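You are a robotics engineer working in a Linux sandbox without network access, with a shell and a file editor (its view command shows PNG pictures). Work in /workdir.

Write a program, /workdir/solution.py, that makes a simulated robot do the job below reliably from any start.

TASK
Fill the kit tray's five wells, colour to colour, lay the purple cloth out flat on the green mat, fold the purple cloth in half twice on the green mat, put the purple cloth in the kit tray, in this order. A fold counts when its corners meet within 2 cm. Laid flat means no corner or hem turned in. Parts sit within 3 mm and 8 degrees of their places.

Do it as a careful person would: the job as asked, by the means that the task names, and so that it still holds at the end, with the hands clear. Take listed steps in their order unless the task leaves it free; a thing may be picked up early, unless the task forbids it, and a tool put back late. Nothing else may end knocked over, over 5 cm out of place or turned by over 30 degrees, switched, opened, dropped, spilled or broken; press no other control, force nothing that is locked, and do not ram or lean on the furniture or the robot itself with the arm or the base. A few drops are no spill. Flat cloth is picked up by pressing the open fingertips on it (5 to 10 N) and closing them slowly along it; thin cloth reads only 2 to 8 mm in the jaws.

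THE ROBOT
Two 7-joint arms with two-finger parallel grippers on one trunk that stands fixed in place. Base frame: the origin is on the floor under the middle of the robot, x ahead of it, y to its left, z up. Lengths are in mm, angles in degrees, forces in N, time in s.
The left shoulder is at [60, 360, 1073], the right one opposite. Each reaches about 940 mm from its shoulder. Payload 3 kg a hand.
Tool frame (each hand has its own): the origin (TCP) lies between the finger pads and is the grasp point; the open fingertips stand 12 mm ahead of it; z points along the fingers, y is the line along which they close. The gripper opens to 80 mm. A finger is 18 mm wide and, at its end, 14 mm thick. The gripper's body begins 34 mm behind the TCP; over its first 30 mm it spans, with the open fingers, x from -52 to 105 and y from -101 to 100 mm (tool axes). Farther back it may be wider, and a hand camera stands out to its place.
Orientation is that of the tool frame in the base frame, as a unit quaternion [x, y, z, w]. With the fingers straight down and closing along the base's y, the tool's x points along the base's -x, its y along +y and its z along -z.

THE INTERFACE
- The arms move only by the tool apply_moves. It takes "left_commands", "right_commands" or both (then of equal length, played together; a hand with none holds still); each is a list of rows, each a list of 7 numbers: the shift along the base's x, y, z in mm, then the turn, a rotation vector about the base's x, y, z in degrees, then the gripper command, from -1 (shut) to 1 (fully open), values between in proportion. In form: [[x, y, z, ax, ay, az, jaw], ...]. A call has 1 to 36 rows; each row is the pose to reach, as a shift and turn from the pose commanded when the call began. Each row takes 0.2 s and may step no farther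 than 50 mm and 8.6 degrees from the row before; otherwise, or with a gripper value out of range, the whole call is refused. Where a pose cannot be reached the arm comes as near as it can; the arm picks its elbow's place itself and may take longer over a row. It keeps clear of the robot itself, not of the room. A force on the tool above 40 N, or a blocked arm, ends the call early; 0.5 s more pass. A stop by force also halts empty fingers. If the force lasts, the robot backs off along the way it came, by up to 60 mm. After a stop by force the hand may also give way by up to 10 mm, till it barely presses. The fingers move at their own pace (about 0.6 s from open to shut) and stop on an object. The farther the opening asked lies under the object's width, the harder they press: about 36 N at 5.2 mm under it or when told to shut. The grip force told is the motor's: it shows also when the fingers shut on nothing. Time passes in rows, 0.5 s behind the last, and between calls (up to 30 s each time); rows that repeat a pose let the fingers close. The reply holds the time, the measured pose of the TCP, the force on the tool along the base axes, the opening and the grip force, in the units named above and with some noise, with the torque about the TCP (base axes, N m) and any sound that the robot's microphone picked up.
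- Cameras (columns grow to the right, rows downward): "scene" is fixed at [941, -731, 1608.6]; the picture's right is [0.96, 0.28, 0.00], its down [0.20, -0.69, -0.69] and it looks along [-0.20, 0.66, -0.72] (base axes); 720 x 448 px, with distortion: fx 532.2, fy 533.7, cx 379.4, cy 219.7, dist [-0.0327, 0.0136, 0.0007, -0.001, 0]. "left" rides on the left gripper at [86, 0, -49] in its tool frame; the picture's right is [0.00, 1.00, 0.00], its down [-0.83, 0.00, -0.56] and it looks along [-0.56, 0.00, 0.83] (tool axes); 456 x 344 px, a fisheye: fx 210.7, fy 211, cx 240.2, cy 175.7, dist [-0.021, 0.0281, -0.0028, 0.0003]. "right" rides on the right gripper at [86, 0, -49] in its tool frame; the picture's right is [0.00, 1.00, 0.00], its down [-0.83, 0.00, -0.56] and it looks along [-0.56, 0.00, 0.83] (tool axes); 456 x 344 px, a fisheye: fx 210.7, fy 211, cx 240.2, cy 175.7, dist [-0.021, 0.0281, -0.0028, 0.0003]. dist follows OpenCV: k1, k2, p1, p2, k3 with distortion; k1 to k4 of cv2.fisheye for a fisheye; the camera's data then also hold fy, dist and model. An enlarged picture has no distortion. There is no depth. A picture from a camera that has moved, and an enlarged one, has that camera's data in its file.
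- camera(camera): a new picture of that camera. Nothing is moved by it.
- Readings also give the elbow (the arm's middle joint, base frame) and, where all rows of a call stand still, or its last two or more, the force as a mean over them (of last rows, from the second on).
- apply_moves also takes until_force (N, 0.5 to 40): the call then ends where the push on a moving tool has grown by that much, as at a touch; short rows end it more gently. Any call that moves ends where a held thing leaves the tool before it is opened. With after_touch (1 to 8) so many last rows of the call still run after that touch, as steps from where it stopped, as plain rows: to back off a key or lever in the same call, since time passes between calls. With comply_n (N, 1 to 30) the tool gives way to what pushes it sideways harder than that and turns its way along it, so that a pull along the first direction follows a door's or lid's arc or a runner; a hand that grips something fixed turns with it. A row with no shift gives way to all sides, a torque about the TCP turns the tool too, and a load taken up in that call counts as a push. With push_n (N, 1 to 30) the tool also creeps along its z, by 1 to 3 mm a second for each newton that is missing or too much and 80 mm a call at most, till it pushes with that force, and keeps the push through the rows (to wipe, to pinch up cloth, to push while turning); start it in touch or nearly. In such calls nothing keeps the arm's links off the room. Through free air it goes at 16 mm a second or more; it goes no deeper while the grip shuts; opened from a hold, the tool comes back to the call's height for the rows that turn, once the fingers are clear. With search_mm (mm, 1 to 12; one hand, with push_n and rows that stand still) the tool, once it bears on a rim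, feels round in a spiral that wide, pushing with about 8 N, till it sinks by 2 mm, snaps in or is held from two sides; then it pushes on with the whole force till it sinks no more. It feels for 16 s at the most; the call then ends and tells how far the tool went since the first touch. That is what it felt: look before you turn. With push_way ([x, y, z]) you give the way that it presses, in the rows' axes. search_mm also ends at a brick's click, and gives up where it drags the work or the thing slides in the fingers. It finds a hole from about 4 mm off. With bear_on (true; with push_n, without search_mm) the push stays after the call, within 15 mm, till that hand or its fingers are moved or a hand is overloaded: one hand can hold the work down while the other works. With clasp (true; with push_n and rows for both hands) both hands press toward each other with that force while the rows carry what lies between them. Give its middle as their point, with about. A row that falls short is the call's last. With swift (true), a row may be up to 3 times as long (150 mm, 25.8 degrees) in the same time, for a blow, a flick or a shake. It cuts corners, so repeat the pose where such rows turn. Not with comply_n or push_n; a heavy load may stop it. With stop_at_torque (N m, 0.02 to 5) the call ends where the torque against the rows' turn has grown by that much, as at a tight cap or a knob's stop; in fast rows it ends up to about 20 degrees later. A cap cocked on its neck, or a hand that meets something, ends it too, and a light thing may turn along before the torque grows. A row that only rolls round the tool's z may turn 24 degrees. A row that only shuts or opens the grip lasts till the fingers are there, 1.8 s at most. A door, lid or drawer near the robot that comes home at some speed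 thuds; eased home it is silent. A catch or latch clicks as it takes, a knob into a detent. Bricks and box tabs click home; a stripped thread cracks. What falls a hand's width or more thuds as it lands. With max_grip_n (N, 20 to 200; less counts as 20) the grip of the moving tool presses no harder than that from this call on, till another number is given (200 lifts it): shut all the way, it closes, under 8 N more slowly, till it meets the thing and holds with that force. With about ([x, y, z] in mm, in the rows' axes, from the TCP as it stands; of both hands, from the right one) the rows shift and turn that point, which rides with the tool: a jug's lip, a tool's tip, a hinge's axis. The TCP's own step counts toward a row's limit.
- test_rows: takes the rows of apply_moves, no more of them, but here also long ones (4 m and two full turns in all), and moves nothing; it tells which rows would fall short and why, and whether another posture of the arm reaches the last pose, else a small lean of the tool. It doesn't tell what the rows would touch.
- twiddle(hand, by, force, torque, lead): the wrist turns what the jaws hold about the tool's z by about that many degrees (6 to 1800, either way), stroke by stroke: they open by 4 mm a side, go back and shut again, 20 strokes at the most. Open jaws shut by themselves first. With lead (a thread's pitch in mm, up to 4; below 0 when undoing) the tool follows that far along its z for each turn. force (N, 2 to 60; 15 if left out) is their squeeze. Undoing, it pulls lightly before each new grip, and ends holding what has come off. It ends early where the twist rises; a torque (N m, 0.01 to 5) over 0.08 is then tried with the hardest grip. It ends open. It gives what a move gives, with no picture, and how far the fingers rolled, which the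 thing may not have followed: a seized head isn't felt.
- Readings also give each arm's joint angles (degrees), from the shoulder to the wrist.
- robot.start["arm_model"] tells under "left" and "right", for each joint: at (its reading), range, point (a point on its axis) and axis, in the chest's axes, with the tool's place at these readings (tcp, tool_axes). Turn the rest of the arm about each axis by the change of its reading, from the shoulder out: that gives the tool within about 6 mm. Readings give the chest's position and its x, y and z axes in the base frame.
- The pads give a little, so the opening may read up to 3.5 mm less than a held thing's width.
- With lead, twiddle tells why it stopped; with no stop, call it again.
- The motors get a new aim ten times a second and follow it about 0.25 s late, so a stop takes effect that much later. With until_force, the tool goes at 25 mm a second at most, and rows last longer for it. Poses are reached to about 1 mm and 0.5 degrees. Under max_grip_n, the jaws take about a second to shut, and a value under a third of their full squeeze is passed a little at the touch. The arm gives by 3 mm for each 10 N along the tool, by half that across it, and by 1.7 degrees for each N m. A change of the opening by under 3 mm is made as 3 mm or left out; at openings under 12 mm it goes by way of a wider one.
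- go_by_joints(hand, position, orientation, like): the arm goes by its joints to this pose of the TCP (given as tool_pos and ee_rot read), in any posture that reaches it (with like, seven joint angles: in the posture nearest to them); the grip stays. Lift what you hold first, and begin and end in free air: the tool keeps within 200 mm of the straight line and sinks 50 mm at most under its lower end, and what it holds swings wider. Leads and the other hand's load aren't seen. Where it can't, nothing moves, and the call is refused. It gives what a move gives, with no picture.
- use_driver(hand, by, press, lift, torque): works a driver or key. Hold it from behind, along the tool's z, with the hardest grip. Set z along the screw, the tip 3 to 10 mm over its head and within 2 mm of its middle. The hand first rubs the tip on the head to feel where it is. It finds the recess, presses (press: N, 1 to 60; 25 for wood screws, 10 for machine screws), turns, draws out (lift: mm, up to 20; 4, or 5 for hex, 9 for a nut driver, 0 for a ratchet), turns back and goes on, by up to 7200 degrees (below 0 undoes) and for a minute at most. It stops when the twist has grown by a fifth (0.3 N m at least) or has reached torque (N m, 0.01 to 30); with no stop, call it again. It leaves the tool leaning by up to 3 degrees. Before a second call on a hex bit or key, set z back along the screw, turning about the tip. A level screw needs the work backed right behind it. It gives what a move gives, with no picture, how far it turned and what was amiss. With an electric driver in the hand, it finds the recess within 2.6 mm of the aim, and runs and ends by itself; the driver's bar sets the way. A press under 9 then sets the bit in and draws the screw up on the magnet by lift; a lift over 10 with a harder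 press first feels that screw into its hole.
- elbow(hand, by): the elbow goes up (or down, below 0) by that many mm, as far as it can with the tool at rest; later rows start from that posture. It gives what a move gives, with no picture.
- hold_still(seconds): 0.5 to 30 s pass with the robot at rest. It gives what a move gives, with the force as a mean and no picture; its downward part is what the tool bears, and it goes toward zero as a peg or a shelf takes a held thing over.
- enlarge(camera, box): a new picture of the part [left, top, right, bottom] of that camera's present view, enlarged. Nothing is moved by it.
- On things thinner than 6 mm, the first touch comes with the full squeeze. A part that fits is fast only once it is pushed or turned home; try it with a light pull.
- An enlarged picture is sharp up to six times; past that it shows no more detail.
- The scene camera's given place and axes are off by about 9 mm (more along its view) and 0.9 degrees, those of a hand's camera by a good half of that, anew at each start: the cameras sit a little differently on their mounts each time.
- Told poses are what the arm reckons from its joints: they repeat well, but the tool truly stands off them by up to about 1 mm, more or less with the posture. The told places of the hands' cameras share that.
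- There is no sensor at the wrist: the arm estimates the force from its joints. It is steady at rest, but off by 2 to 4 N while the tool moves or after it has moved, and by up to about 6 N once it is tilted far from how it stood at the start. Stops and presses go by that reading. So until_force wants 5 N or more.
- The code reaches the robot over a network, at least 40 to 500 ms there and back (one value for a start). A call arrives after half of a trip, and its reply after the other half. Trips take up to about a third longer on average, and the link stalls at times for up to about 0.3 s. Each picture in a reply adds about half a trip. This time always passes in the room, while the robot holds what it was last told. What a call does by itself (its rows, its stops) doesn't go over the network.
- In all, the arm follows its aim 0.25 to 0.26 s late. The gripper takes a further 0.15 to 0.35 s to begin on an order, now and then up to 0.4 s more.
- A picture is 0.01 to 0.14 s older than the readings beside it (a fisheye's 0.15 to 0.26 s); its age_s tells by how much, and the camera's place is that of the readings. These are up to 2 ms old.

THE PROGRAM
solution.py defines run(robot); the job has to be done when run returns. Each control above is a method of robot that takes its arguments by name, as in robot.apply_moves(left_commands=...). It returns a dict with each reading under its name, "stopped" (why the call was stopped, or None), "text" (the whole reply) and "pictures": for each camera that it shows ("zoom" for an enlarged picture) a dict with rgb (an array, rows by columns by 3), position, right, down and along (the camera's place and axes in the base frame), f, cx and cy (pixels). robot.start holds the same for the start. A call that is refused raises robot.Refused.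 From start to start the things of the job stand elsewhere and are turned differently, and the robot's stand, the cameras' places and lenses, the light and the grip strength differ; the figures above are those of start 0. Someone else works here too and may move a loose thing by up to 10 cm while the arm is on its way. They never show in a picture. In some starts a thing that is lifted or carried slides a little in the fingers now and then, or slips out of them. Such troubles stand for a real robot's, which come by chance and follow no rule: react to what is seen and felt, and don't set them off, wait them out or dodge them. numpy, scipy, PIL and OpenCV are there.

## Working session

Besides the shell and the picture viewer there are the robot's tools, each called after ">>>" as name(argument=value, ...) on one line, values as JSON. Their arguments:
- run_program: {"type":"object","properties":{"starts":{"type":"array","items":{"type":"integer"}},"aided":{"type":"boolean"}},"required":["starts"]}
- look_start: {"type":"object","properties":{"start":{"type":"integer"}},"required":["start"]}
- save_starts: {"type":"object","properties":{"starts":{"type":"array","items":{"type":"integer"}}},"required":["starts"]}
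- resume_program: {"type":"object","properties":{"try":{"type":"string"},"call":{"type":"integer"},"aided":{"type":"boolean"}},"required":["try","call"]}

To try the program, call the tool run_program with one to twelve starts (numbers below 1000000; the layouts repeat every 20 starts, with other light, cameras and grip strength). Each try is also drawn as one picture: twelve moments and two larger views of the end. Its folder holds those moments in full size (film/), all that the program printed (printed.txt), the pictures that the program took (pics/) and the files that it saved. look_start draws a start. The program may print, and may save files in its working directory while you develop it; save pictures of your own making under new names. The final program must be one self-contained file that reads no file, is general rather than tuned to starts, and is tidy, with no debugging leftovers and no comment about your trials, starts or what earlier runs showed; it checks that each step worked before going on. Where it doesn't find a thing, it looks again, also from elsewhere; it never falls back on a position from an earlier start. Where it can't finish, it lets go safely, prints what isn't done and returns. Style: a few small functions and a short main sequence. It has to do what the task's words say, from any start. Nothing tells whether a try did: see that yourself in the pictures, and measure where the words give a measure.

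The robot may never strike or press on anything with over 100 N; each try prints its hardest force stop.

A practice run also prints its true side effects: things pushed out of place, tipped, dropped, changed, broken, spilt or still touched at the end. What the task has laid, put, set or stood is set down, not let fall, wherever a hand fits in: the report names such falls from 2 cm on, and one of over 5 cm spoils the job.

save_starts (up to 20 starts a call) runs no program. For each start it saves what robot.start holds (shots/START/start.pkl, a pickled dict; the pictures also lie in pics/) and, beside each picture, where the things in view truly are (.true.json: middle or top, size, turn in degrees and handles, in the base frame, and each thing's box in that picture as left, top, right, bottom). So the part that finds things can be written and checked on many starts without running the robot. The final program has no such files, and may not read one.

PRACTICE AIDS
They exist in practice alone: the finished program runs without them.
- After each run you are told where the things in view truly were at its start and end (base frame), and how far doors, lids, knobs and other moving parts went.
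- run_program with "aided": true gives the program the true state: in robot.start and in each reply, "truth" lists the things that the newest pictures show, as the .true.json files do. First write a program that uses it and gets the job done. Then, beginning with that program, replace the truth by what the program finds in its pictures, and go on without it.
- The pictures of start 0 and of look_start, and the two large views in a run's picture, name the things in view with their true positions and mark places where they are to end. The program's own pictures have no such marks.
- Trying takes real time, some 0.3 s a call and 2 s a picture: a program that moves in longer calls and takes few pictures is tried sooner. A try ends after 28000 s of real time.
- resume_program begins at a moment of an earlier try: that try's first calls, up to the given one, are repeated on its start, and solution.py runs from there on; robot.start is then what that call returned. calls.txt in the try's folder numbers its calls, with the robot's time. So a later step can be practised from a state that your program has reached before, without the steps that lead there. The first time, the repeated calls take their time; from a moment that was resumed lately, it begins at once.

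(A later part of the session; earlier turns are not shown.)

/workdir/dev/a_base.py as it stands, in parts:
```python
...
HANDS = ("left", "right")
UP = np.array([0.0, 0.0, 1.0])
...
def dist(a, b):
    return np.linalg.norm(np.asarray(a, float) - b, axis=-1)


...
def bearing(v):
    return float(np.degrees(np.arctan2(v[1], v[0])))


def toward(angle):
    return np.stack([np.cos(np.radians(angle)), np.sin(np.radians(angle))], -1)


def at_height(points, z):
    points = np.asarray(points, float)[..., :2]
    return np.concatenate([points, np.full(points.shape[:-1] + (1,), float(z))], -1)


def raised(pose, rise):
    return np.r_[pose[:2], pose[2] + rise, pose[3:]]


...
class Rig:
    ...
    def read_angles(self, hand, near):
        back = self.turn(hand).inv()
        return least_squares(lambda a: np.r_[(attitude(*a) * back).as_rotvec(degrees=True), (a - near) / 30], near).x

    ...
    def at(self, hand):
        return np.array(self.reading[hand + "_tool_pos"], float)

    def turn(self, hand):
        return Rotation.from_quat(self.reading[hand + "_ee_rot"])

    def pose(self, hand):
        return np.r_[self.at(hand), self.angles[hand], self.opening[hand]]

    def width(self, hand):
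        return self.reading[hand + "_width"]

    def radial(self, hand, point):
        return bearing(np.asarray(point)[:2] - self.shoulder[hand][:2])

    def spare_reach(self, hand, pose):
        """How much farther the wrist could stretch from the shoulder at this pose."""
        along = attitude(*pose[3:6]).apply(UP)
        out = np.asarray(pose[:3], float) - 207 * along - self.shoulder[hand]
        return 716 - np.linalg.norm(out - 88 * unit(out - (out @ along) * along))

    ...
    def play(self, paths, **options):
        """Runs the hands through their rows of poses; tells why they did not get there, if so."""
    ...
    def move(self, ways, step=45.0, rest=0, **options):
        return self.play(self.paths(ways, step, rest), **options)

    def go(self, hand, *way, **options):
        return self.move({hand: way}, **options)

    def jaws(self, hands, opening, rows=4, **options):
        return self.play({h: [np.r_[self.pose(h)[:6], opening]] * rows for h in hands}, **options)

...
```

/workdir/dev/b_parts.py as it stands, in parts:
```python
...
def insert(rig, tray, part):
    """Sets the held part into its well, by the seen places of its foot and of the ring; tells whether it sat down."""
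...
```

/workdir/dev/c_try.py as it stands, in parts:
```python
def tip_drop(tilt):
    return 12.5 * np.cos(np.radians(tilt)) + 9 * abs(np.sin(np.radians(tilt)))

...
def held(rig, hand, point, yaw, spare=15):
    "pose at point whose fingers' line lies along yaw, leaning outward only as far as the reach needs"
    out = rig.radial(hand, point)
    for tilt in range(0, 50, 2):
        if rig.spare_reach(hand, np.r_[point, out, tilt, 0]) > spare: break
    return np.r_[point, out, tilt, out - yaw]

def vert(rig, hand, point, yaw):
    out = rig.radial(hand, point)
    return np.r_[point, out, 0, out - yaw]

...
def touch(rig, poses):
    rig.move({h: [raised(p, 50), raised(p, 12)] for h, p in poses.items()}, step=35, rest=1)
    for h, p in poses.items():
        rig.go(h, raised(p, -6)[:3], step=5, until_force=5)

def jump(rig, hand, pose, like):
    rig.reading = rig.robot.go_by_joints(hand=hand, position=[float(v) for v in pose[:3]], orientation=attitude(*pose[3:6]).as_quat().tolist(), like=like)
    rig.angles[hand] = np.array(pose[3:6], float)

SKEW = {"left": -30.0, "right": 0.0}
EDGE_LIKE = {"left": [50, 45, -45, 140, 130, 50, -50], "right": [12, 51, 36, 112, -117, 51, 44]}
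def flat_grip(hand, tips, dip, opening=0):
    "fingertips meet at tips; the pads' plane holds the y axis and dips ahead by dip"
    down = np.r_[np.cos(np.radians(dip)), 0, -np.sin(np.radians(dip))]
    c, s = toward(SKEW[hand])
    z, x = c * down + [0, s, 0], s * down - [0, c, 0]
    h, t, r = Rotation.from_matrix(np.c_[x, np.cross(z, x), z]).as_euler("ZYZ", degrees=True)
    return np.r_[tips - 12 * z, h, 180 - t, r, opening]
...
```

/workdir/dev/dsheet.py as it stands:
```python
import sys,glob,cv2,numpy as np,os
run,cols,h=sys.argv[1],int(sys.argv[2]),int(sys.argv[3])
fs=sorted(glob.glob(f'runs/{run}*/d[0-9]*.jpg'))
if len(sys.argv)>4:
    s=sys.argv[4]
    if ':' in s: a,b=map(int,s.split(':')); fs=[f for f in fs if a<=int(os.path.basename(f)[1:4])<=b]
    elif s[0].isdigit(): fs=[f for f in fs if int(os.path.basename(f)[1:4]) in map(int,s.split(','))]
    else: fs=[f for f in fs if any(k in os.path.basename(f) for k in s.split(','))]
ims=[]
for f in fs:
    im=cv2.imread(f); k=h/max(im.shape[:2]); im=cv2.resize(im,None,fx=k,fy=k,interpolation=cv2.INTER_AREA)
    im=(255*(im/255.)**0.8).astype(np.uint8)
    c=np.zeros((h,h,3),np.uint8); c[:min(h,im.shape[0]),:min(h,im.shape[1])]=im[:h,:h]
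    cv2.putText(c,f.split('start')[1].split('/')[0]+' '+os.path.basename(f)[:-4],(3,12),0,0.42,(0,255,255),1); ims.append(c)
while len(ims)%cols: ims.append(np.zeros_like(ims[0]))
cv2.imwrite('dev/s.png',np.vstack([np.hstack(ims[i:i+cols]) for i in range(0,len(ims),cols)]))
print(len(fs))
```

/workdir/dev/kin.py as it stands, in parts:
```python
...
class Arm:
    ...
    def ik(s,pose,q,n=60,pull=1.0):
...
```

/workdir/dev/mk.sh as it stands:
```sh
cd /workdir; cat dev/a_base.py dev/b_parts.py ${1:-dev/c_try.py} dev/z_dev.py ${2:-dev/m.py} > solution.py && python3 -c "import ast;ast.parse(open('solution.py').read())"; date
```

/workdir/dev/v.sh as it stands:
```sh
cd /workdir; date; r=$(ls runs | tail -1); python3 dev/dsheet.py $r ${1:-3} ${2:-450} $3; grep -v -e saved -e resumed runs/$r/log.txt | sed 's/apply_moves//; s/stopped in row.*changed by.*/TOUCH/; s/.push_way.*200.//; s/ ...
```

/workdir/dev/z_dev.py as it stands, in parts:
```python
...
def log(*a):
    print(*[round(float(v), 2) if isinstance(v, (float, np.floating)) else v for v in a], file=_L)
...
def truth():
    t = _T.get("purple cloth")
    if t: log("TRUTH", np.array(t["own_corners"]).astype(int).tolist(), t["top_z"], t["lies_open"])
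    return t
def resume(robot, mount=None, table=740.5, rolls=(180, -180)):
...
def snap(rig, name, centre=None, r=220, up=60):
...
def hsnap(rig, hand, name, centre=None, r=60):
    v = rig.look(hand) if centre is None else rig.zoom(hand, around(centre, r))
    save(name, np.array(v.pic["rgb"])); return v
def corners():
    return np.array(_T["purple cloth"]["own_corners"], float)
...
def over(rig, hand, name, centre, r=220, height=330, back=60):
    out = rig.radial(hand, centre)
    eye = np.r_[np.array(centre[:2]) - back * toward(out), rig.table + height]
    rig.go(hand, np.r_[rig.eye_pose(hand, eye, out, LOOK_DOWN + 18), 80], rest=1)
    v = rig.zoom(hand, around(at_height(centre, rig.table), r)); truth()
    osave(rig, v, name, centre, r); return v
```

View /workdir/dev/s.png

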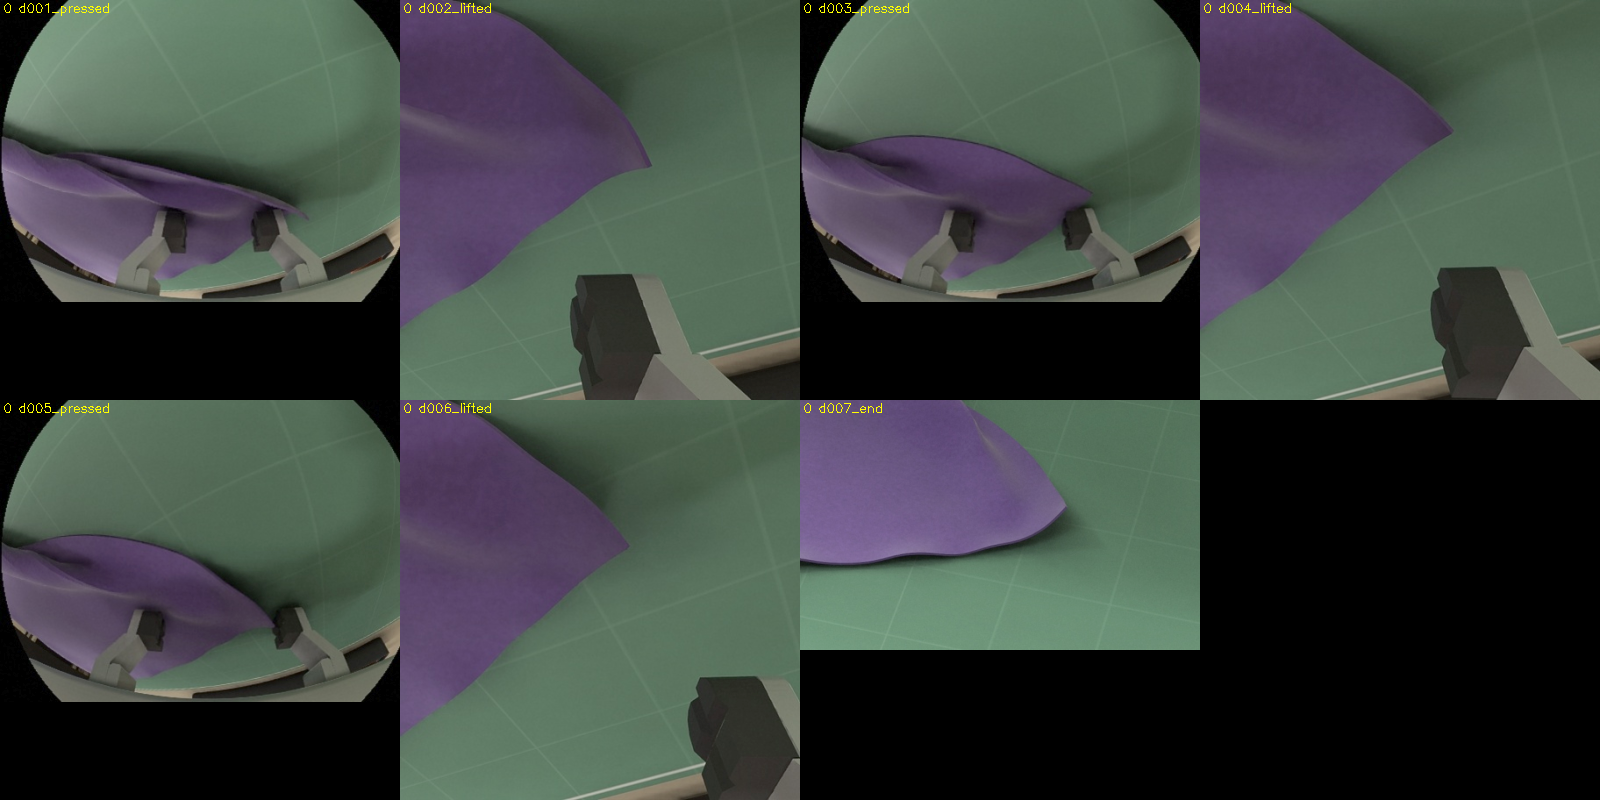

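```bash
cd /workdir && cat >> dev/c_try.py <<'E'

def leaning(point, lean, yaw):
    h = bearing(lean)
    return np.r_[point, h, dist(lean, 0), h - yaw]

def level(rig, hand, point, yaw, spare=12):
    "closing line (yaw + 90) level; leans about it as far as the reach needs"
    out = rig.radial(hand, point)
    h = out + (yaw - out + 90) % 180 - 90
    for tilt in range(0, 46, 2):
        if rig.spare_reach(hand, np.r_[point, h, tilt, 0]) > spare: break
    return np.r_[point, h, tilt, h - yaw]

def iron(rig, hand, a, d, yaw, w=50):
    d = toward(d)
    flat = level(rig, hand, at_height(a + w / 2 * d, rig.table + 13), yaw)
    lean = flat[4] * toward(flat[3])
    p = np.r_[leaning(at_height(a - 3 * np.radians(lean), rig.table + tip_drop(flat[4])), lean + 5 * d, yaw), 0]
    rig.go(hand, np.r_[raised(p, 40)[:6], 20], raised(p, 40), raised(p, 12), step=15, rest=2)
    rig.go(hand, raised(p, -6)[:3], step=5, until_force=5)
    p = rig.pose(hand)
    rig.play({hand: [np.r_[p[:2] + u / 2 * d, p[2] + u / 2 * 0.087, p[3:6], u] for u in np.r_[np.linspace(12, w, 6), w, w]]}, push_n=4, push_way=[0, 0, -1])
    q = rig.pose(hand); q[3:6] = flat[3:6]
    rig.play({hand: [q] * 10}, push_n=10, push_way=[0, 0, -1])
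    hsnap(rig, hand, "ironing"); truth()
    rig.go(hand, rig.at(hand) + [0, 0, 60])
E
cat > dev/m.py <<'E'
def run(robot):
    rig = resume(robot, {"right": [-0.85, 3.86, -9.58, -0.41, -0.13, -0.04]}, rolls=(180, -50))
    rig.opening["right"] = 0
    H = lambda p, yaw: held(rig, "right", np.array(p, float), yaw)
    rig.go("right", H([450, -100, 1180], 90), H([430, 100, 950], 90), H([440, 200, 830], 90), H([470, 290, 766], 90), step=30, rest=3)
    snap(rig, "hang", [480, 250], 200, 30)
    rig.go("right", H([570, 290, 766], 90), step=12)
    snap(rig, "drag0", [520, 270], 120, 30)
    rig.go("right", H([620, 285, 768], 75), step=12)
    snap(rig, "drag1", [560, 250], 160, 30)
    rig.go("right", H([690, 215, 766], 50), level(rig, "right", np.array([750, 140, 763.]), 42), step=15)
    snap(rig, "drag2", [650, 220], 200, 30)
    rig.jaws(["right"], 20)
    a = rig.at("right")[:2] + 12 * np.sin(np.radians(rig.angles["right"][1])) * toward(42)
    rig.go("right", rig.at("right") + [0, 0, 30], step=15)
    hsnap(rig, "right", "open"); truth()
    iron(rig, "right", a - 24 * toward(-48), -48, 42)
    rig.go("right", [600, -200, 1000])
    snap(rig, "end", [650, 220], 200, 30)
E
sh dev/mk.sh
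```

```text
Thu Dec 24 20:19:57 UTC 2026
```

>>> resume_program(try="041_start0", call=140, aided=true)

```text
start 0: the program ran to its end; ended at 254 s after 22 calls; force stops 0; side effects: none; picture: runs/043_start0/film.png
truly, at the start (base frame, mm): air bulb middle [661.0, -312.0, 784.0], turned -93.0 degrees; pocket spray middle [574.0, -82.0, 790.0], turned -85.0 degrees; gel pot middle [602.0, -9.0, 763.0], turned -107.0 degrees; key brush middle [567.0, -243.0, 781.0], turned -90.0 degrees; lens pen middle [606.0, -135.0, 773.0], turned -105.0 degrees; purple cloth middle [796.0, -354.0, 760.0], its own corners [[742.0, -428.0, 742.0], [810.0, -381.0, 741.0], [921.0, -359.0, 741.0], [690.0, -273.0, 741.0]], 31% lying open; green mat top [885.0, 360.0, 740.0], turned -90.0 degrees; kit tray top [745.0, -110.0, 744.0], turned -90.0 degrees; kit tray middle [776.0, -110.0, 753.0], turned -90.0 degrees; portable drive middle [660.0, -510.0, 748.0], turned -86.0 degrees
truly, at the end (base frame, mm): air bulb middle [871.0, -35.0, 788.0], turned -46.0 degrees; pocket spray middle [871.0, -82.0, 794.0], turned -65.0 degrees; gel pot middle [872.0, -123.0, 767.0], turned -28.0 degrees; key brush middle [871.0, -164.0, 785.0], turned -50.0 degrees; lens pen middle [871.0, -196.0, 777.0], turned -117.0 degrees; purple cloth middle [614.0, 213.0, 732.0], its own corners [[547.0, 24.0, 741.0], [531.0, 274.0, 630.0], [672.0, 399.0, 747.0], [776.0, 155.0, 771.0]], 78% lying open; green mat top [885.0, 360.0, 740.0], turned -90.0 degrees; kit tray top [745.0, -110.0, 744.0], turned -90.0 degrees; kit tray middle [776.0, -110.0, 753.0], turned -90.0 degrees; blue t-shirt middle [804.0, 554.0, 786.0], its own corners (two of the hem, then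 the upper outer ends) [[902.0, 510.0, 742.0], [870.0, 529.0, 741.0], [901.0, 593.0, 770.0], [900.0, 579.0, 744.0]], the middle of its top edge [745.0, 575.0, 819.0], 12% lying open; portable drive middle [660.0, -510.0, 748.0], turned -86.0 degrees; usb hub middle [800.0, -510.0, 749.0], turned -95.0 degrees
truly, parts that move: flat mailing box left front ear turns from 90 (shut) to 0 (open) degrees: -0 at the start, -0 to -0 on the way, -0 at the end; flat mailing box left side turns from 90 (shut) to 0 (open) degrees: 0 at the start, 0 to 0 on the way, 0 at the end; flat mailing box left back ear turns from 90 (shut) to 0 (open) degrees: 0 at the start, 0 to 0 on the way, 0 at the end; flat mailing box left lid wing turns from 90 (shut) to 0 (open) degrees: 0 at the start, 0 to 0 on the way, 0 at the end
```

```bash
cd /workdir && sh dev/v.sh 4 400 1:99 200; nproc
```

```text
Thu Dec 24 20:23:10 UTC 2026
7
#3   r:[470,290,766] w2.4  
TRUTH [[416,272,514],[519,315,394],[501,338,496],[462,283,741]] 766 0.14
#6   r:[570,289,766] w2.4  
TRUTH [[457,176,597],[527,297,429],[550,417,549],[560,286,744]] 766 0.16
#8   r:[619,285,767] w2.4  
TRUTH [[539,151,645],[536,301,481],[503,454,626],[609,287,748]] 771 0.26
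#10   r:[750,140,763] w2.4  
TRUTH [[547,25,741],[526,273,636],[674,399,747],[741,152,747]] 766 0.78
#12   r:[750,140,763] w20.4  
#13   r:[750,139,793] w20.4  
TRUTH [[547,24,741],[529,274,633],[674,399,747],[768,153,770]] 770 0.79
#15   r:[736,160,767] w0.0  
#16  {'until_force': 5} r:[736,161,757] w0.0 TOUCH
#17  {'push_n': 4,'push_way': [0,0,-1]} r:[753,143,759] w50.0  
#18  {'push_n': 10,'push_way': [0,0,-1]} r:[754,142,755] w49.9  
TRUTH [[547,24,741],[530,273,630],[672,399,747],[776,155,771]] 771 0.78
#20   r:[753,142,808] w49.9  
#21   r:[600,-199,999] w49.9  
TRUTH [[547,24,741],[531,274,630],[672,399,747],[776,155,771]] 771 0.78
2
```

View /workdir/dev/s.png

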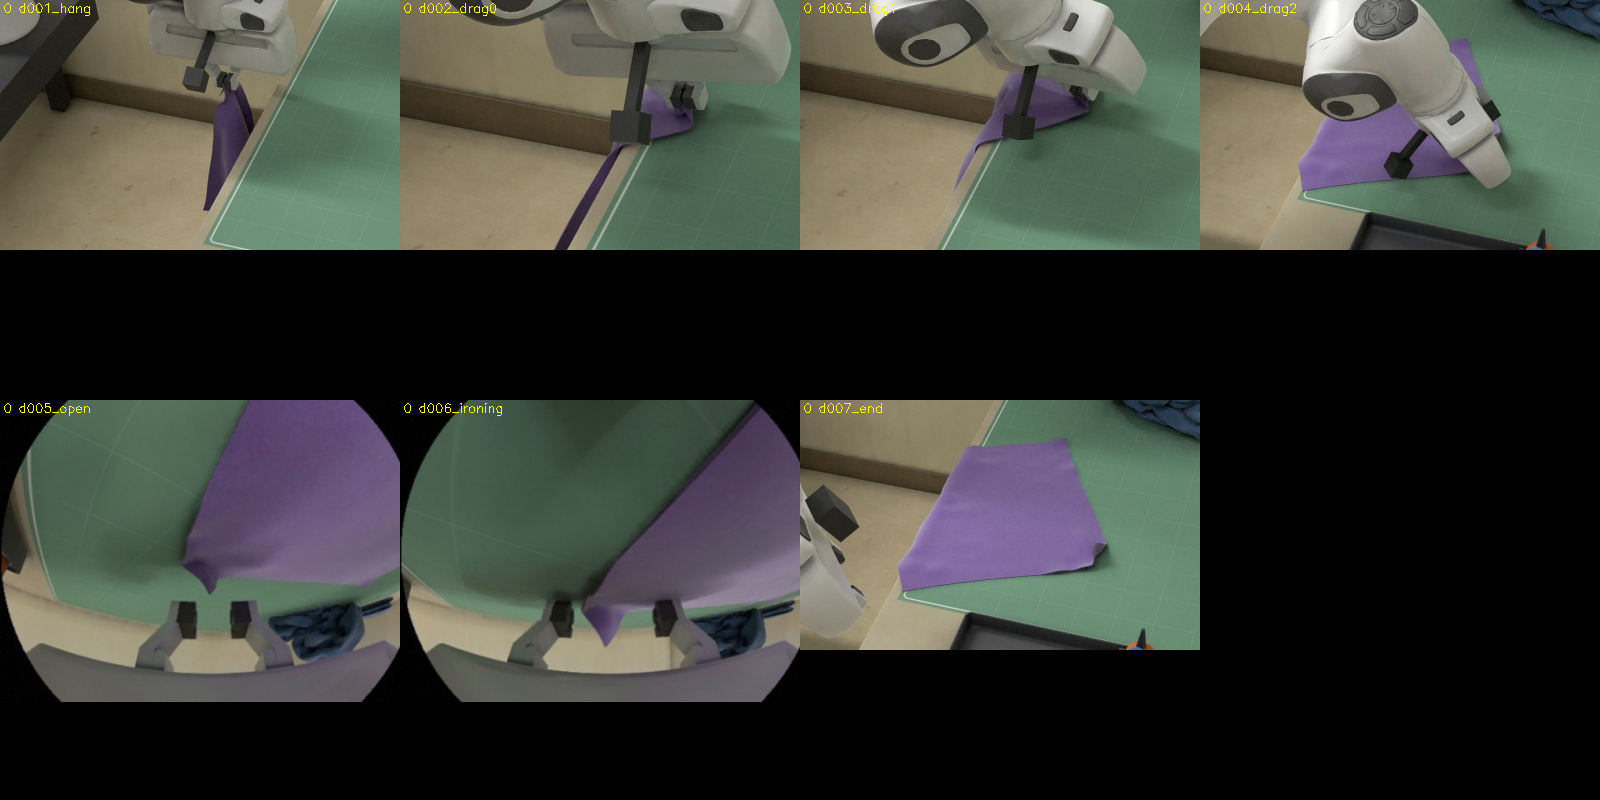

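```bash
cd /workdir && cat > dev/tmp/k3.py <<'E'
import sys; sys.path.insert(0,'dev')
from kin import *
def fg(tips,dip,skew):
    down=np.r_[np.cos(np.radians(dip)),0,-np.sin(np.radians(dip))]; c,s=np.cos(np.radians(skew)),np.sin(np.radians(skew))
    z,x=c*down+[0,s,0],s*down-[0,c,0]
    h,t,r=R.from_matrix(np.c_[x,np.cross(z,x),z]).as_euler("ZYZ",degrees=True)
    return np.r_[np.array(tips)-12*z,h,180-t,r]
A={h:Arm(h) for h in ("left","right")}
print(A["right"].rg.T)
L={"left":[50,45,-45,140,130,50,-50],"right":[12,51,36,112,-117,51,44]}
if __name__=="__main__":
  for h,ys,sk in (("right",(70,130,200),(0,20)),("left",(330,300),(-15,-30,-45))):
    for y in ys:
      for s in sk:
        out=[]
        for dip in (45,35,25,15):
            q,e,m=A[h].ik(fg([505,y,730],dip,s),L[h],n=80)
            out.append(f"d{dip} {q} m={m:.0f}" if e<1 else f"d{dip} -")
        print(h,y,s,*out)
E
python3 dev/tmp/k3.py
```

```text
[[-164.  -99. -164.    6. -164.  -33. -209.]
 [ 164.   99.  164.  174.  164.  179.  119.]]
right 70 0 d45 [  26.   46.   24.  114. -112.   46.   50.] m=52 d35 [  33.   46.   19.  115. -118.   54.   59.] m=46 d25 [  41.   47.   14.  116. -121.   63.   67.] m=43 d15 [  49.   50.    9.  115. -121.   72.   72.] m=43
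right 70 20 d45 [  10.   49.   33.  117. -146.   38.   66.] m=18 d35 [  27.   44.   20.  119. -149.   46.   79.] m=15 d25 [  45.   44.    5.  121. -148.   55.   87.] m=16 d15 [  57.   47.   -4.  121. -144.   65.   91.] m=20
right 130 0 d45 [  32.   50.   23.  105. -105.   47.   45.] m=49 d35 [  39.   50.   19.  105. -111.   54.   54.] m=49 d25 [  46.   52.   14.  105. -115.   62.   61.] m=47 d15 [  53.   54.    9.  104. -116.   71.   67.] m=45
right 130 20 d45 [  23.   50.   26.  108. -138.   35.   65.] m=26 d35 [  35.   48.   16.  110. -142.   43.   75.] m=22 d25 [  49.   48.    5.  112. -141.   51.   82.] m=23 d15 [  60.   51.   -4.  112. -139.   60.   86.] m=25
right 200 0 d45 [ 40.  56.  21.  91. -96.  48.  38.] m=43 d35 [  46.   57.   16.   92. -103.   54.   47.] m=42 d25 [  52.   58.   12.   92. -108.   61.   54.] m=41 d15 [  58.   61.    7.   90. -110.   68.   60.] m=38
right 200 20 d45 [  35.   54.   19.   96. -126.   31.   60.] m=38 d35 [  44.   53.   12.   98. -132.   39.   69.] m=32 d25 [  55.   54.    3.   99. -133.   47.   76.] m=31 d15 [  64.   56.   -5.   99. -132.   56.   79.] m=32
left 330 -15 d45 [ 35.  32. -29. 147. 155.  47. -54.] m=9 d35 [-12.  30.   8. 149. 159.  54. -84.] m=5 d25 [ -57.   48.   38.  149.  151.   57. -114.] m=13 d15 [ -65.   57.   37.  148.  140.   65. -122.] m=24
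left 330 -30 d45 [ 16.  31. -19. 146. 133.  56. -51.] m=28 d35 [  0.  32.  -8. 147. 136.  63. -67.] m=27 d25 [-17.  36.   4. 148. 135.  69. -81.] m=26 d15 [-29.  42.  10. 147. 131.  77. -93.] m=27
left 330 -45 d45 [ 13.  37. -24. 142. 115.  71. -44.] m=32 d35 [  7.  38. -20. 143. 118.  76. -57.] m=31 d25 [ -1.  41. -15. 142. 119.  82. -69.] m=32 d15 [ -7.  44. -11. 141. 118.  88. -80.] m=33
left 300 -15 d45 [ 47.  34. -34. 147. 160.  47. -50.] m=4 d35 - d25 [ -64.   56.   44.  148.  154.   55. -125.] m=10 d15 [ -66.   63.   40.  148.  142.   64. -129.] m=22
left 300 -30 d45 [ 17.  31. -17. 146. 137.  54. -52.] m=27 d35 [ -1.  32.  -3. 147. 141.  60. -69.] m=23 d25 [-21.  37.  12. 148. 139.  67. -85.] m=25 d15 [-34.  44.  18. 147. 133.  74. -98.] m=27
left 300 -45 d45 [ 15.  36. -21. 143. 119.  69. -45.] m=31 d35 [  7.  37. -16. 143. 122.  74. -58.] m=31 d25 [ -1.  40. -11. 143. 123.  80. -70.] m=31 d15 [ -8.  44.  -6. 142. 122.  86. -82.] m=32
```

```bash
cd /workdir && cat >> dev/c_try.py <<'E'

def shove(rig, spot, yaw, shift, turn, force=8):
    p = np.r_[vert(rig, "left", at_height(spot, rig.table + 14), yaw), 80]
    rig.go("left", np.r_[at_height(rig.at("left"), max(rig.at("left")[2], 830))], raised(p, 80)); touch(rig, {"left": p})
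    q = rig.pose("left"); q[:2] += shift; q[5] -= turn
    rig.go("left", q, step=10, push_n=force, push_way=[0, 0, -1])
    rig.go("left", rig.at("left") + [0, 0, 20], rig.at("left") + [0, 0, 90], step=25)

def jaw_pose(hand, tip, dip, opening):
    "tip: the inner edge of the lower fingertip"
    n = np.r_[np.sin(np.radians(dip)), 0, np.cos(np.radians(dip))]
    return flat_grip(hand, np.asarray(tip, float) + n * opening / 2, dip, opening)

def scoop(rig, ys, edge, dip=30, opening=60, top=738):
    x = {h: edge - 6 - 9 * abs(np.sin(np.radians(SKEW[h]))) for h in ys}
    for h in ys: jump(rig, h, jaw_pose(h, [x[h] - 60, ys[h], 830], 45, opening), EDGE_LIKE[h])
    rig.move({h: [jaw_pose(h, [x[h] - 55, ys[h], 712], dip, opening), jaw_pose(h, [x[h], ys[h], 708], dip, opening)] for h in ys}, step=20)
    rig.move({h: [jaw_pose(h, [x[h], ys[h], top], dip, opening)] for h in ys}, step=10, rest=1)
    for h in ys: hsnap(rig, h, "at")
    rig.play({h: [jaw_pose(h, [x[h], ys[h], top], dip, w) for w in np.r_[np.linspace(opening, 0, 7)[1:], 0, 0, 0]] for h in ys}, max_grip_n=200)
    for h in ys: hsnap(rig, h, "shut")
    truth()

def carry(rig, ys, way, step=25, **kw):
    return rig.move({h: [flat_grip(h, np.r_[x, ys[h], z], dip) for x, z, dip in way] for h in ys}, step=step, **kw)
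E
cat > dev/m.py <<'E'
def run(robot):
    rig = resume(robot, {"right": [-0.85, 3.86, -9.58, -0.41, -0.13, -0.04]}, rolls=(180, -30))
    truth(); c = corners()[:, :2]
    mid = (c[0] + c[2]) / 2; d = bearing(c[2] - c[0]) - 90; T = mid + 203 * toward(d)
    rig.go("left", np.r_[vert(rig, "left", [720, 180, 900], d - 90), 20])
    iron(rig, "left", T - 67 * toward(d), d, d - 90)
    truth(); c = corners()[:, :2]; mid = (c[0] + c[2]) / 2; th = bearing(c[2] - c[0]) - 45
    spot = mid + 70 * toward(th)
    shove(rig, spot, th - 180, np.array([705 + 70, 210]) - spot, -th)
    snap(rig, "flat", [700, 210], 180, 30)
    c = corners()[:, :2]; mid = (c[0] + c[1]) / 2; th = bearing(c[1] - c[0]) - 90
    spot = mid + 70 * toward(th)
    shove(rig, spot, th - 180, np.array([506 + 70, 210]) - spot, -th)
    snap(rig, "over", [650, 210], 180, 30)
    c = corners()
    scoop(rig, {"left": c[1][1] - 22, "right": c[0][1] + 18}, 530)
E
sh dev/mk.sh; tail -1 runs/043_start0/calls.txt
```

```text
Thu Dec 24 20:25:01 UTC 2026
162 253.9 s enlarge
```

>>> resume_program(try="043_start0", call=162, aided=true)

```text
start 0: the program ran to its end; ended at 308 s after 31 calls; force stops 0; side effects: kit cloth is still touched; picture: runs/044_start0/film.png
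truly, at the start (base frame, mm): air bulb middle [661.0, -312.0, 784.0], turned -93.0 degrees; pocket spray middle [574.0, -82.0, 790.0], turned -85.0 degrees; gel pot middle [602.0, -9.0, 763.0], turned -107.0 degrees; key brush middle [567.0, -243.0, 781.0], turned -90.0 degrees; lens pen middle [606.0, -135.0, 773.0], turned -105.0 degrees; purple cloth middle [796.0, -354.0, 760.0], its own corners [[742.0, -428.0, 742.0], [810.0, -381.0, 741.0], [921.0, -359.0, 741.0], [690.0, -273.0, 741.0]], 31% lying open; green mat top [885.0, 360.0, 740.0], turned -90.0 degrees; kit tray top [745.0, -110.0, 744.0], turned -90.0 degrees; kit tray middle [776.0, -110.0, 753.0], turned -90.0 degrees; portable drive middle [660.0, -510.0, 748.0], turned -86.0 degrees
truly, at the end (base frame, mm): air bulb middle [871.0, -35.0, 788.0], turned -46.0 degrees; pocket spray middle [871.0, -82.0, 794.0], turned -65.0 degrees; gel pot middle [872.0, -123.0, 767.0], turned -28.0 degrees; key brush middle [871.0, -164.0, 785.0], turned -50.0 degrees; lens pen middle [871.0, -196.0, 777.0], turned -117.0 degrees; purple cloth middle [653.0, 206.0, 741.0], its own corners [[510.0, 66.0, 753.0], [512.0, 353.0, 747.0], [799.0, 342.0, 747.0], [796.0, 57.0, 756.0]], 96% lying open; green mat top [885.0, 360.0, 740.0], turned -90.0 degrees; kit tray top [745.0, -110.0, 744.0], turned -90.0 degrees; kit tray middle [776.0, -110.0, 753.0], turned -90.0 degrees; blue t-shirt middle [804.0, 554.0, 786.0], its own corners (two of the hem, then the upper outer ends) [[902.0, 510.0, 742.0], [870.0, 529.0, 741.0], [901.0, 593.0, 770.0], [900.0, 579.0, 744.0]], the middle of its top edge [745.0, 575.0, 819.0], 12% lying open
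```

```bash
cd /workdir && sh dev/v.sh 4 400 1:99 200 | grep -v go_by
```

```text
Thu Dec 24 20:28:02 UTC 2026
7
TRUTH [[547,24,741],[531,274,630],[672,399,747],[776,155,771]] 771 0.78
#3   l:[719,179,900] w20.0  
#4   l:[739,168,765] w0.0  
#5  {'until_force': 5} l:[739,167,754] w0.0 TOUCH
#6  {'push_n': 4,'push_way': [0,0,-1]} l:[761,160,756] w49.8  
#7  {'push_n': 10,'push_way': [0,0,-1]} l:[763,160,753] w49.7  
TRUTH [[543,24,741],[528,272,627],[667,400,747],[804,148,740]] 747 0.79
#9   l:[762,160,808] w49.7  
TRUTH [[543,24,741],[530,273,625],[667,400,747],[798,149,756]] 756 0.78
#10   l:[667,244,834] w77.7  
#11   l:[667,243,766] w77.7  
#12  {'until_force': 5} l:[667,242,753] w77.7 TOUCH
#13  {'push_n': 8,'push_way': [0,0,-1]} l:[775,210,753] w77.7  
#14   l:[774,209,839] w77.7  
TRUTH [[564,63,741],[547,352,741],[840,354,747],[849,68,756]] 756 0.97
#17   l:[625,212,834] w77.7  
#18   l:[625,211,767] w77.7  
#19  {'until_force': 5} l:[625,211,753] w77.7 TOUCH
#20  {'push_n': 8,'push_way': [0,0,-1]} l:[577,209,753] w77.7  
#21   l:[575,209,839] w77.7  
TRUTH [[513,63,729],[520,354,724],[799,342,747],[796,57,756]] 756 0.94
#23o_by_joints {'hand': 'left','position': [473647342072469,338,85861672663946],'orientation': [-0.5609855267969308,0.7010573846499778,-0.43045933457687946,0.09229595564125725],'like': [50,45,-45,140,
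#24o_by_joints {'hand': 'right','position': [4762792206135784,81.0,859984848098349],'orientation': [-0.6532814824381882,0.6532814824381883,-0.2705980500730985,0.27059805007309856],'like': [12,51,36,11
#25   l:[525,338,739] w60.7 r:[528,80.3,739] w60.0  
#26   l:[525,338,769] w60.7 r:[527,81.8,770] w60.0  
#29  {'max_grip_n': 200} l:[511,338,747] w3.0 r:[516,81.4,749] w2.3  
TRUTH [[510,66,753],[512,353,747],[799,342,747],[796,57,756]] 756 0.96
```

View /workdir/dev/s.png

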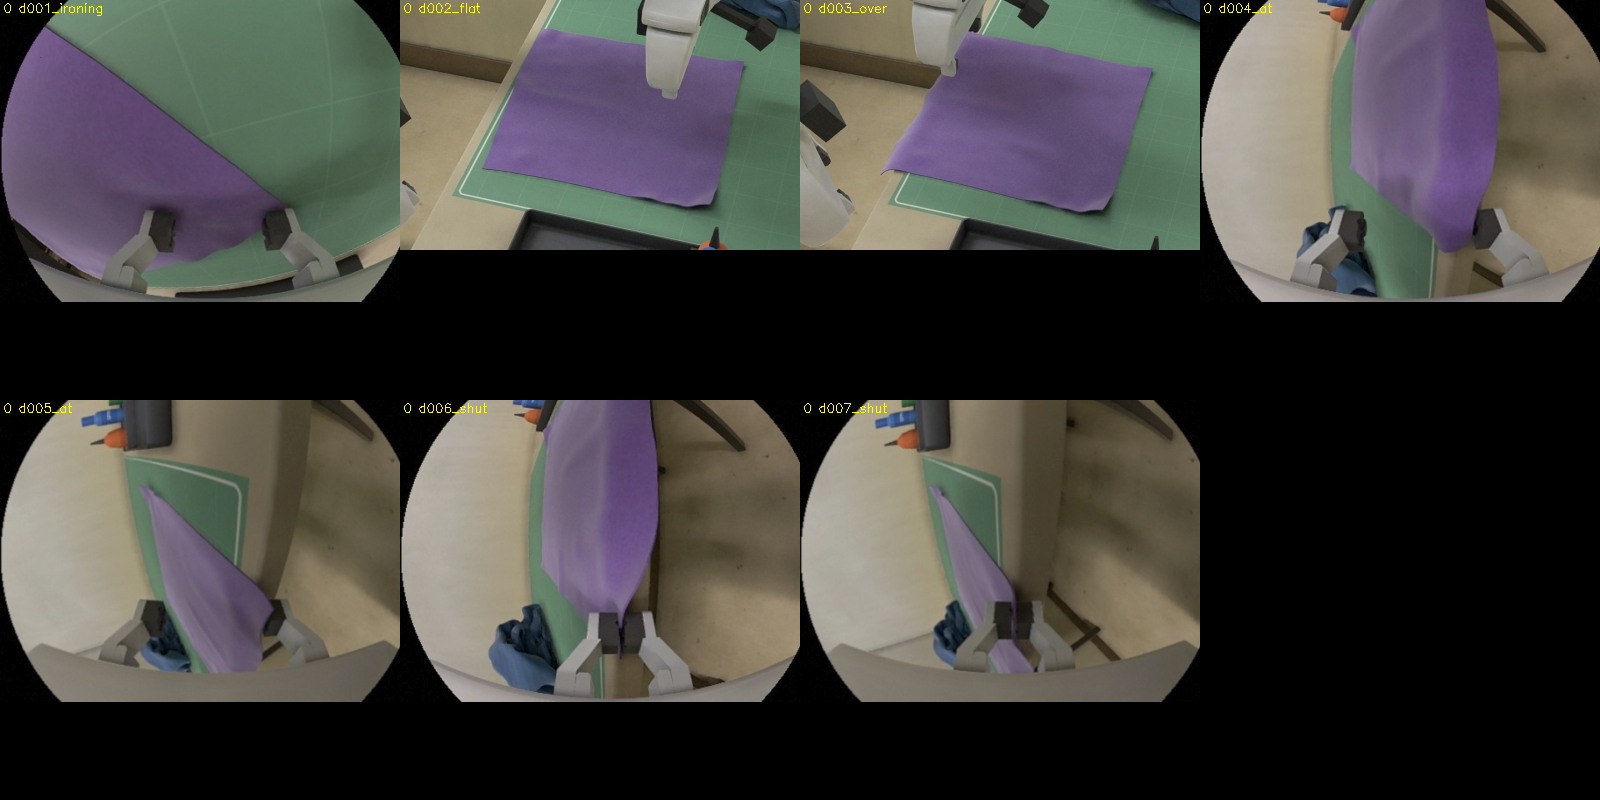

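```bash
cd /workdir && cat >> dev/c_try.py <<'E'

def edge_resume(robot):
    rig = resume(robot, {"right": [-0.85, 3.86, -9.58, -0.41, -0.13, -0.04]}, rolls=(60, 90))
    for h in HANDS:
        rig.angles[h] = rig.read_angles(h, flat_grip(h, np.zeros(3), 45)[3:6])
        if rig.width(h) < 15: rig.opening[h] = 0
    return rig

def tips(rig, h):
    return rig.at(h) + 12 * rig.turn(h).apply(UP)

def release(rig, hands, dip, opening=16):
    t = {h: tips(rig, h) for h in hands}
    rig.play({h: [jaw_pose(h, t[h], dip, w) for w in (opening / 2, opening, opening, opening)] for h in hands})
    back = -np.r_[np.cos(np.radians(dip)), 0, -np.sin(np.radians(dip))]
    rig.move({h: [rig.at(h) + 40 * back, rig.at(h) + 40 * back + [-40, 0, 60]] for h in hands}, step=12)
E
cat > dev/m.py <<'E'
def run(robot):
    rig = edge_resume(robot); truth()
    t = {h: tips(rig, h) for h in HANDS}; ys = {h: t[h][1] for h in HANDS}
    c = corners(); over = {"left": dist(c[1][::2], t["left"][::2]), "right": dist(c[0][::2], t["right"][::2])}
    log(t, over, rig.angles)
    carry(rig, ys, [(520, 800, 45), (505, 950, 75), (490, 1040, 80)], rest=2)
    snap(rig, "up", [560, 210], 180, 300)
    carry(rig, ys, [(490, 900, 80), (540, 850, 80), (725, 850, 80)], step=20, rest=2)
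    snap(rig, "far", [650, 210], 180, 100)
    hsnap(rig, "left", "far"); hsnap(rig, "right", "far")
    c = corners(); hem = (c[2][0] + c[3][0]) / 2
    dy = (c[2][1] + c[3][1] - c[0][1] - c[1][1]) / 2
    goal = {"left": np.r_[c[2][0] + over["left"], ys["left"] + dy], "right": np.r_[c[3][0] + over["right"], ys["right"] + dy]}
    rig.move({h: [flat_grip(h, np.r_[goal[h] + [dx, 0], z], dip) for dx, z, dip in ((90, 835, 70), (35, 795, 55), (8, 770, 45), (0, 757, 45))] for h in HANDS}, step=15, rest=2)
    snap(rig, "laid", [650, 210], 180, 60)
    hsnap(rig, "left", "laid"); hsnap(rig, "right", "laid")
    release(rig, HANDS, 45)
    snap(rig, "end", [630, 210], 160, 30)
E
sh dev/mk.sh; tail -1 runs/044_start0/calls.txt
```

```text
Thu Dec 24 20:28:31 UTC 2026
193 308.1 s camera
```

>>> resume_program(try="044_start0", call=193, aided=true)

```text
start 0: the program ran to its end; ended at 330 s after 16 calls; force stops 0; side effects: none; picture: runs/045_start0/film.png
truly, at the start (base frame, mm): air bulb middle [661.0, -312.0, 784.0], turned -93.0 degrees; pocket spray middle [574.0, -82.0, 790.0], turned -85.0 degrees; gel pot middle [602.0, -9.0, 763.0], turned -107.0 degrees; key brush middle [567.0, -243.0, 781.0], turned -90.0 degrees; lens pen middle [606.0, -135.0, 773.0], turned -105.0 degrees; purple cloth middle [796.0, -354.0, 760.0], its own corners [[742.0, -428.0, 742.0], [810.0, -381.0, 741.0], [921.0, -359.0, 741.0], [690.0, -273.0, 741.0]], 31% lying open; green mat top [885.0, 360.0, 740.0], turned -90.0 degrees; kit tray top [745.0, -110.0, 744.0], turned -90.0 degrees; kit tray middle [776.0, -110.0, 753.0], turned -90.0 degrees; portable drive middle [660.0, -510.0, 748.0], turned -86.0 degrees
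truly, at the end (base frame, mm): air bulb middle [871.0, -35.0, 788.0], turned -46.0 degrees; pocket spray middle [871.0, -82.0, 794.0], turned -65.0 degrees; gel pot middle [872.0, -123.0, 767.0], turned -28.0 degrees; key brush middle [871.0, -164.0, 785.0], turned -50.0 degrees; lens pen middle [871.0, -196.0, 777.0], turned -117.0 degrees; purple cloth middle [578.0, 206.0, 738.0], its own corners [[531.0, 57.0, 743.0], [521.0, 347.0, 737.0], [526.0, 349.0, 696.0], [532.0, 59.0, 701.0]], 44% lying open; green mat top [885.0, 360.0, 740.0], turned -90.0 degrees; kit tray top [745.0, -110.0, 744.0], turned -90.0 degrees; kit tray middle [776.0, -110.0, 753.0], turned -90.0 degrees; blue t-shirt middle [804.0, 554.0, 786.0], its own corners (two of the hem, then the upper outer ends) [[902.0, 510.0, 742.0], [870.0, 529.0, 741.0], [901.0, 593.0, 770.0], [900.0, 579.0, 744.0]], the middle of its top edge [745.0, 575.0, 819.0], 12% lying open
```

```bash
cd /workdir && F=1 sh dev/v.sh 4 400 1:99 260 | grep -v go_by
```

```text
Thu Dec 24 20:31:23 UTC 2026
8
TRUTH [[510,66,753],[512,353,747],[799,342,747],[796,57,756]] 756 0.96
{'left': array([5211,3311,7428]),'right': array([5269, 81.52,7437])} {'left': np.float64(10.123960026988913),'right': np.float64(19.131203548431824)} {'left': array([ -33.33,  65.24,-1056]),'right': array([  0.13, 60.91,-89.97])}
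#3   l:[486,338,1046] F[-1.8,-1.3,-0.8] w1.9 r:[485,80.7,1046] F[1.3,-0.8,0.8] w1.9  
TRUTH [[485,65,1053],[487,353,1045],[486,345,751],[487,56,761]] 1053 0.1
#6   l:[723,337,860] F[-2.4,-2.1,1.5] w1.9 r:[723,80.7,861] F[1.4,-0.2,0.1] w1.9  
TRUTH [[723,65,868],[723,352,859],[520,349,698],[529,58,703]] 868 0.72
#10   l:[526,333,764] F[-1.1,0.0,-0.2] w1.9 r:[541,76.7,766] F[1.1,0.4,2.0] w1.9  
TRUTH [[538,61,770],[527,348,763],[526,349,696],[532,58,701]] 770 0.44
#14   l:[531,332,769] F[-0.3,-1.9,-0.7] w15.9 r:[547,76.9,771] F[1.2,-1.2,1.0] w15.9  
#15   l:[463,333,858] F[-0.1,-1.5,0.5] w15.9 r:[478,77.4,859] F[0.9,-0.6,2.6] w15.9  
TRUTH [[531,57,743],[521,347,737],[526,349,696],[532,59,701]] 756 0.44
```

View /workdir/dev/s.png

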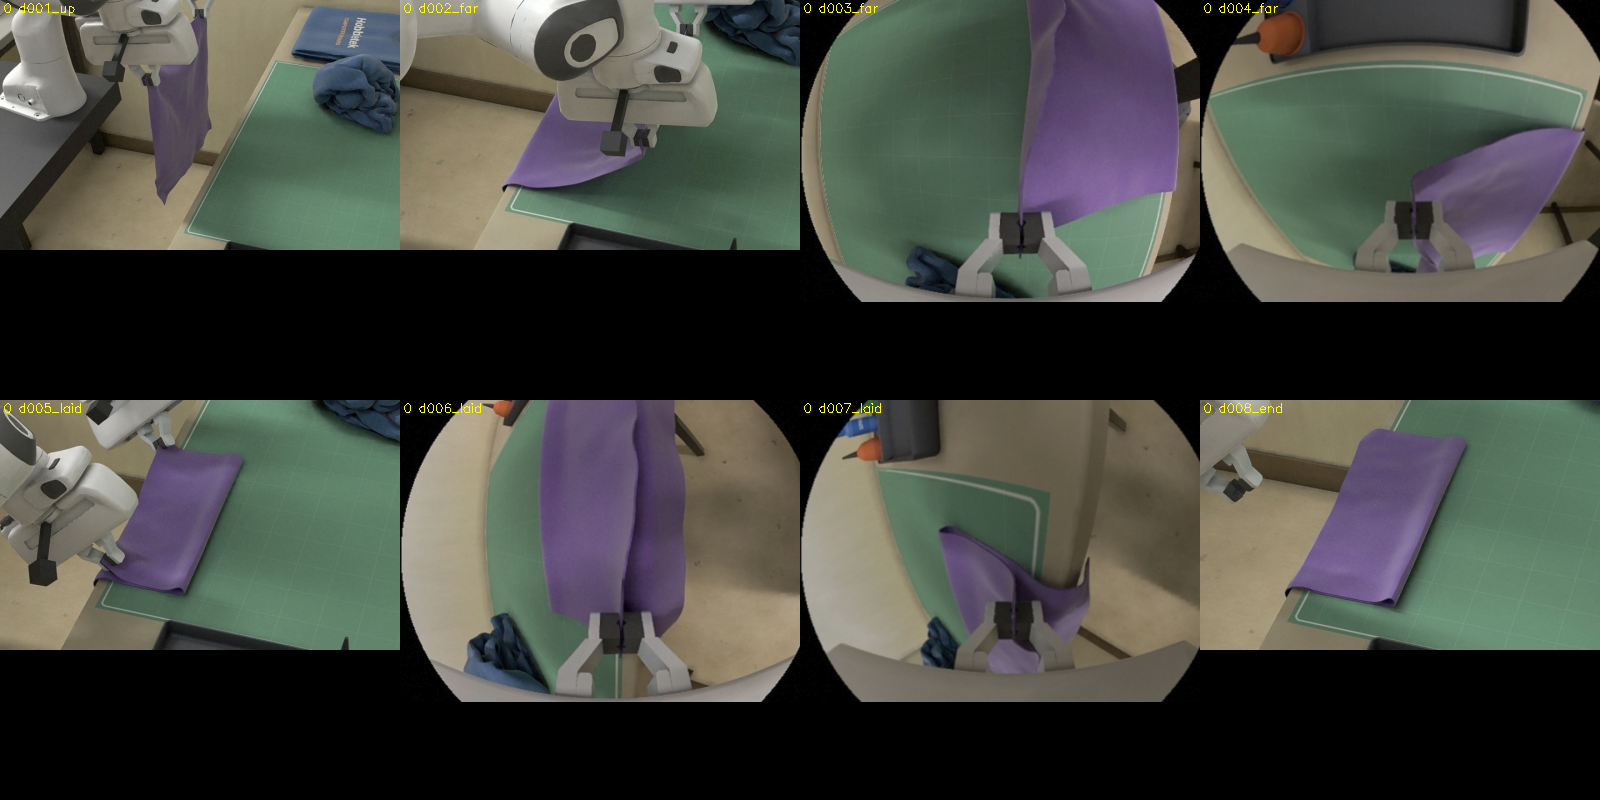

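```bash
cd /workdir && cat > dev/m.py <<'E'
def run(robot):
    rig = edge_resume(robot); truth()
    t = {h: tips(rig, h) for h in HANDS}; ys = {h: t[h][1] for h in HANDS}
    c = corners(); over = {"left": dist(c[1][::2], t["left"][::2]), "right": dist(c[0][::2], t["right"][::2])}
    carry(rig, ys, [(520, 800, 45), (505, 950, 75), (490, 1040, 80)], rest=2)
    carry(rig, ys, [(490, 960, 80), (600, 935, 80), (730, 935, 80)], step=20, rest=2)
    snap(rig, "far", [650, 210], 180, 100)
    carry(rig, ys, [(725, 880, 80)], step=20, rest=2)
    hsnap(rig, "left", "far"); hsnap(rig, "right", "far"); truth()
    c = corners()
    dy = (c[2][1] + c[3][1] - c[0][1] - c[1][1]) / 2
    goal = {"left": np.r_[c[2][0] + over["left"] + 3, ys["left"] + dy], "right": np.r_[c[3][0] + over["right"] + 3, ys["right"] + dy]}
    rig.move({h: [flat_grip(h, np.r_[goal[h] + [dx, 0], z], dip) for dx, z, dip in ((85, 835, 70), (35, 795, 55), (8, 770, 45), (0, 757, 45))] for h in HANDS}, step=15, rest=2)
    snap(rig, "laid", [650, 210], 180, 60)
    release(rig, HANDS, 45)
    snap(rig, "end", [630, 210], 160, 30)
    rig.go("right", [470, -100, 900])
    c = corners()[:, :2]; th = bearing(c[1] + c[2] - c[0] - c[3]) - 90; mid = c.mean(0) + 68 * toward(th)
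    jump(rig, "left", vert(rig, "left", [600, 250, 900], -180), [19, 12, 5, 117, 0, 51, 25])
    shove(rig, mid, th - 180, np.array([700, 150]) - mid, 90 - th)
    snap(rig, "turned", [700, 150], 160, 30)
    c = corners()[:, :2]; th = bearing(c[0] + c[3] - c[1] - c[2]); end = (c[1] + c[2]) / 2 + 68 * toward(th + 90)
    spot = end + 110 * toward(th)
    shove(rig, spot, th - 90, np.array([506 + 110, 150]) - spot, -th)
    rig.go("left", [650, 400, 950])
    snap(rig, "over", [650, 150], 160, 30)
    scoop(rig, {"right": 145}, 530)
E
sh dev/mk.sh
```

```text
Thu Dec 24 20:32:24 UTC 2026
```

>>> resume_program(try="044_start0", call=193, aided=true)

```text
start 0: the program ran to its end; ended at 366 s after 35 calls; force stops 1, the hardest at 40 N; side effects: kit cloth is still touched; picture: runs/046_start0/film.png
truly, at the start (base frame, mm): air bulb middle [661.0, -312.0, 784.0], turned -93.0 degrees; pocket spray middle [574.0, -82.0, 790.0], turned -85.0 degrees; gel pot middle [602.0, -9.0, 763.0], turned -107.0 degrees; key brush middle [567.0, -243.0, 781.0], turned -90.0 degrees; lens pen middle [606.0, -135.0, 773.0], turned -105.0 degrees; purple cloth middle [796.0, -354.0, 760.0], its own corners [[742.0, -428.0, 742.0], [810.0, -381.0, 741.0], [921.0, -359.0, 741.0], [690.0, -273.0, 741.0]], 31% lying open; green mat top [885.0, 360.0, 740.0], turned -90.0 degrees; kit tray top [745.0, -110.0, 744.0], turned -90.0 degrees; kit tray middle [776.0, -110.0, 753.0], turned -90.0 degrees; portable drive middle [660.0, -510.0, 748.0], turned -86.0 degrees
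truly, at the end (base frame, mm): air bulb middle [871.0, -35.0, 788.0], turned -46.0 degrees; pocket spray middle [871.0, -82.0, 794.0], turned -65.0 degrees; gel pot middle [872.0, -123.0, 767.0], turned -28.0 degrees; key brush middle [871.0, -164.0, 785.0], turned -50.0 degrees; lens pen middle [871.0, -196.0, 777.0], turned -117.0 degrees; purple cloth middle [653.0, 151.0, 742.0], its own corners [[801.0, 87.0, 746.0], [505.0, 84.0, 745.0], [506.0, 83.0, 737.0], [802.0, 77.0, 741.0]], 50% lying open; green mat top [885.0, 360.0, 740.0], turned -90.0 degrees; kit tray top [745.0, -110.0, 744.0], turned -90.0 degrees; blue t-shirt middle [804.0, 554.0, 786.0], its own corners (two of the hem, then the upper outer ends) [[902.0, 510.0, 742.0], [870.0, 529.0, 741.0], [901.0, 593.0, 770.0], [900.0, 579.0, 744.0]], the middle of its top edge [745.0, 575.0, 819.0], 12% lying open; kit tray middle [776.0, -110.0, 753.0], turned -90.0 degrees
```

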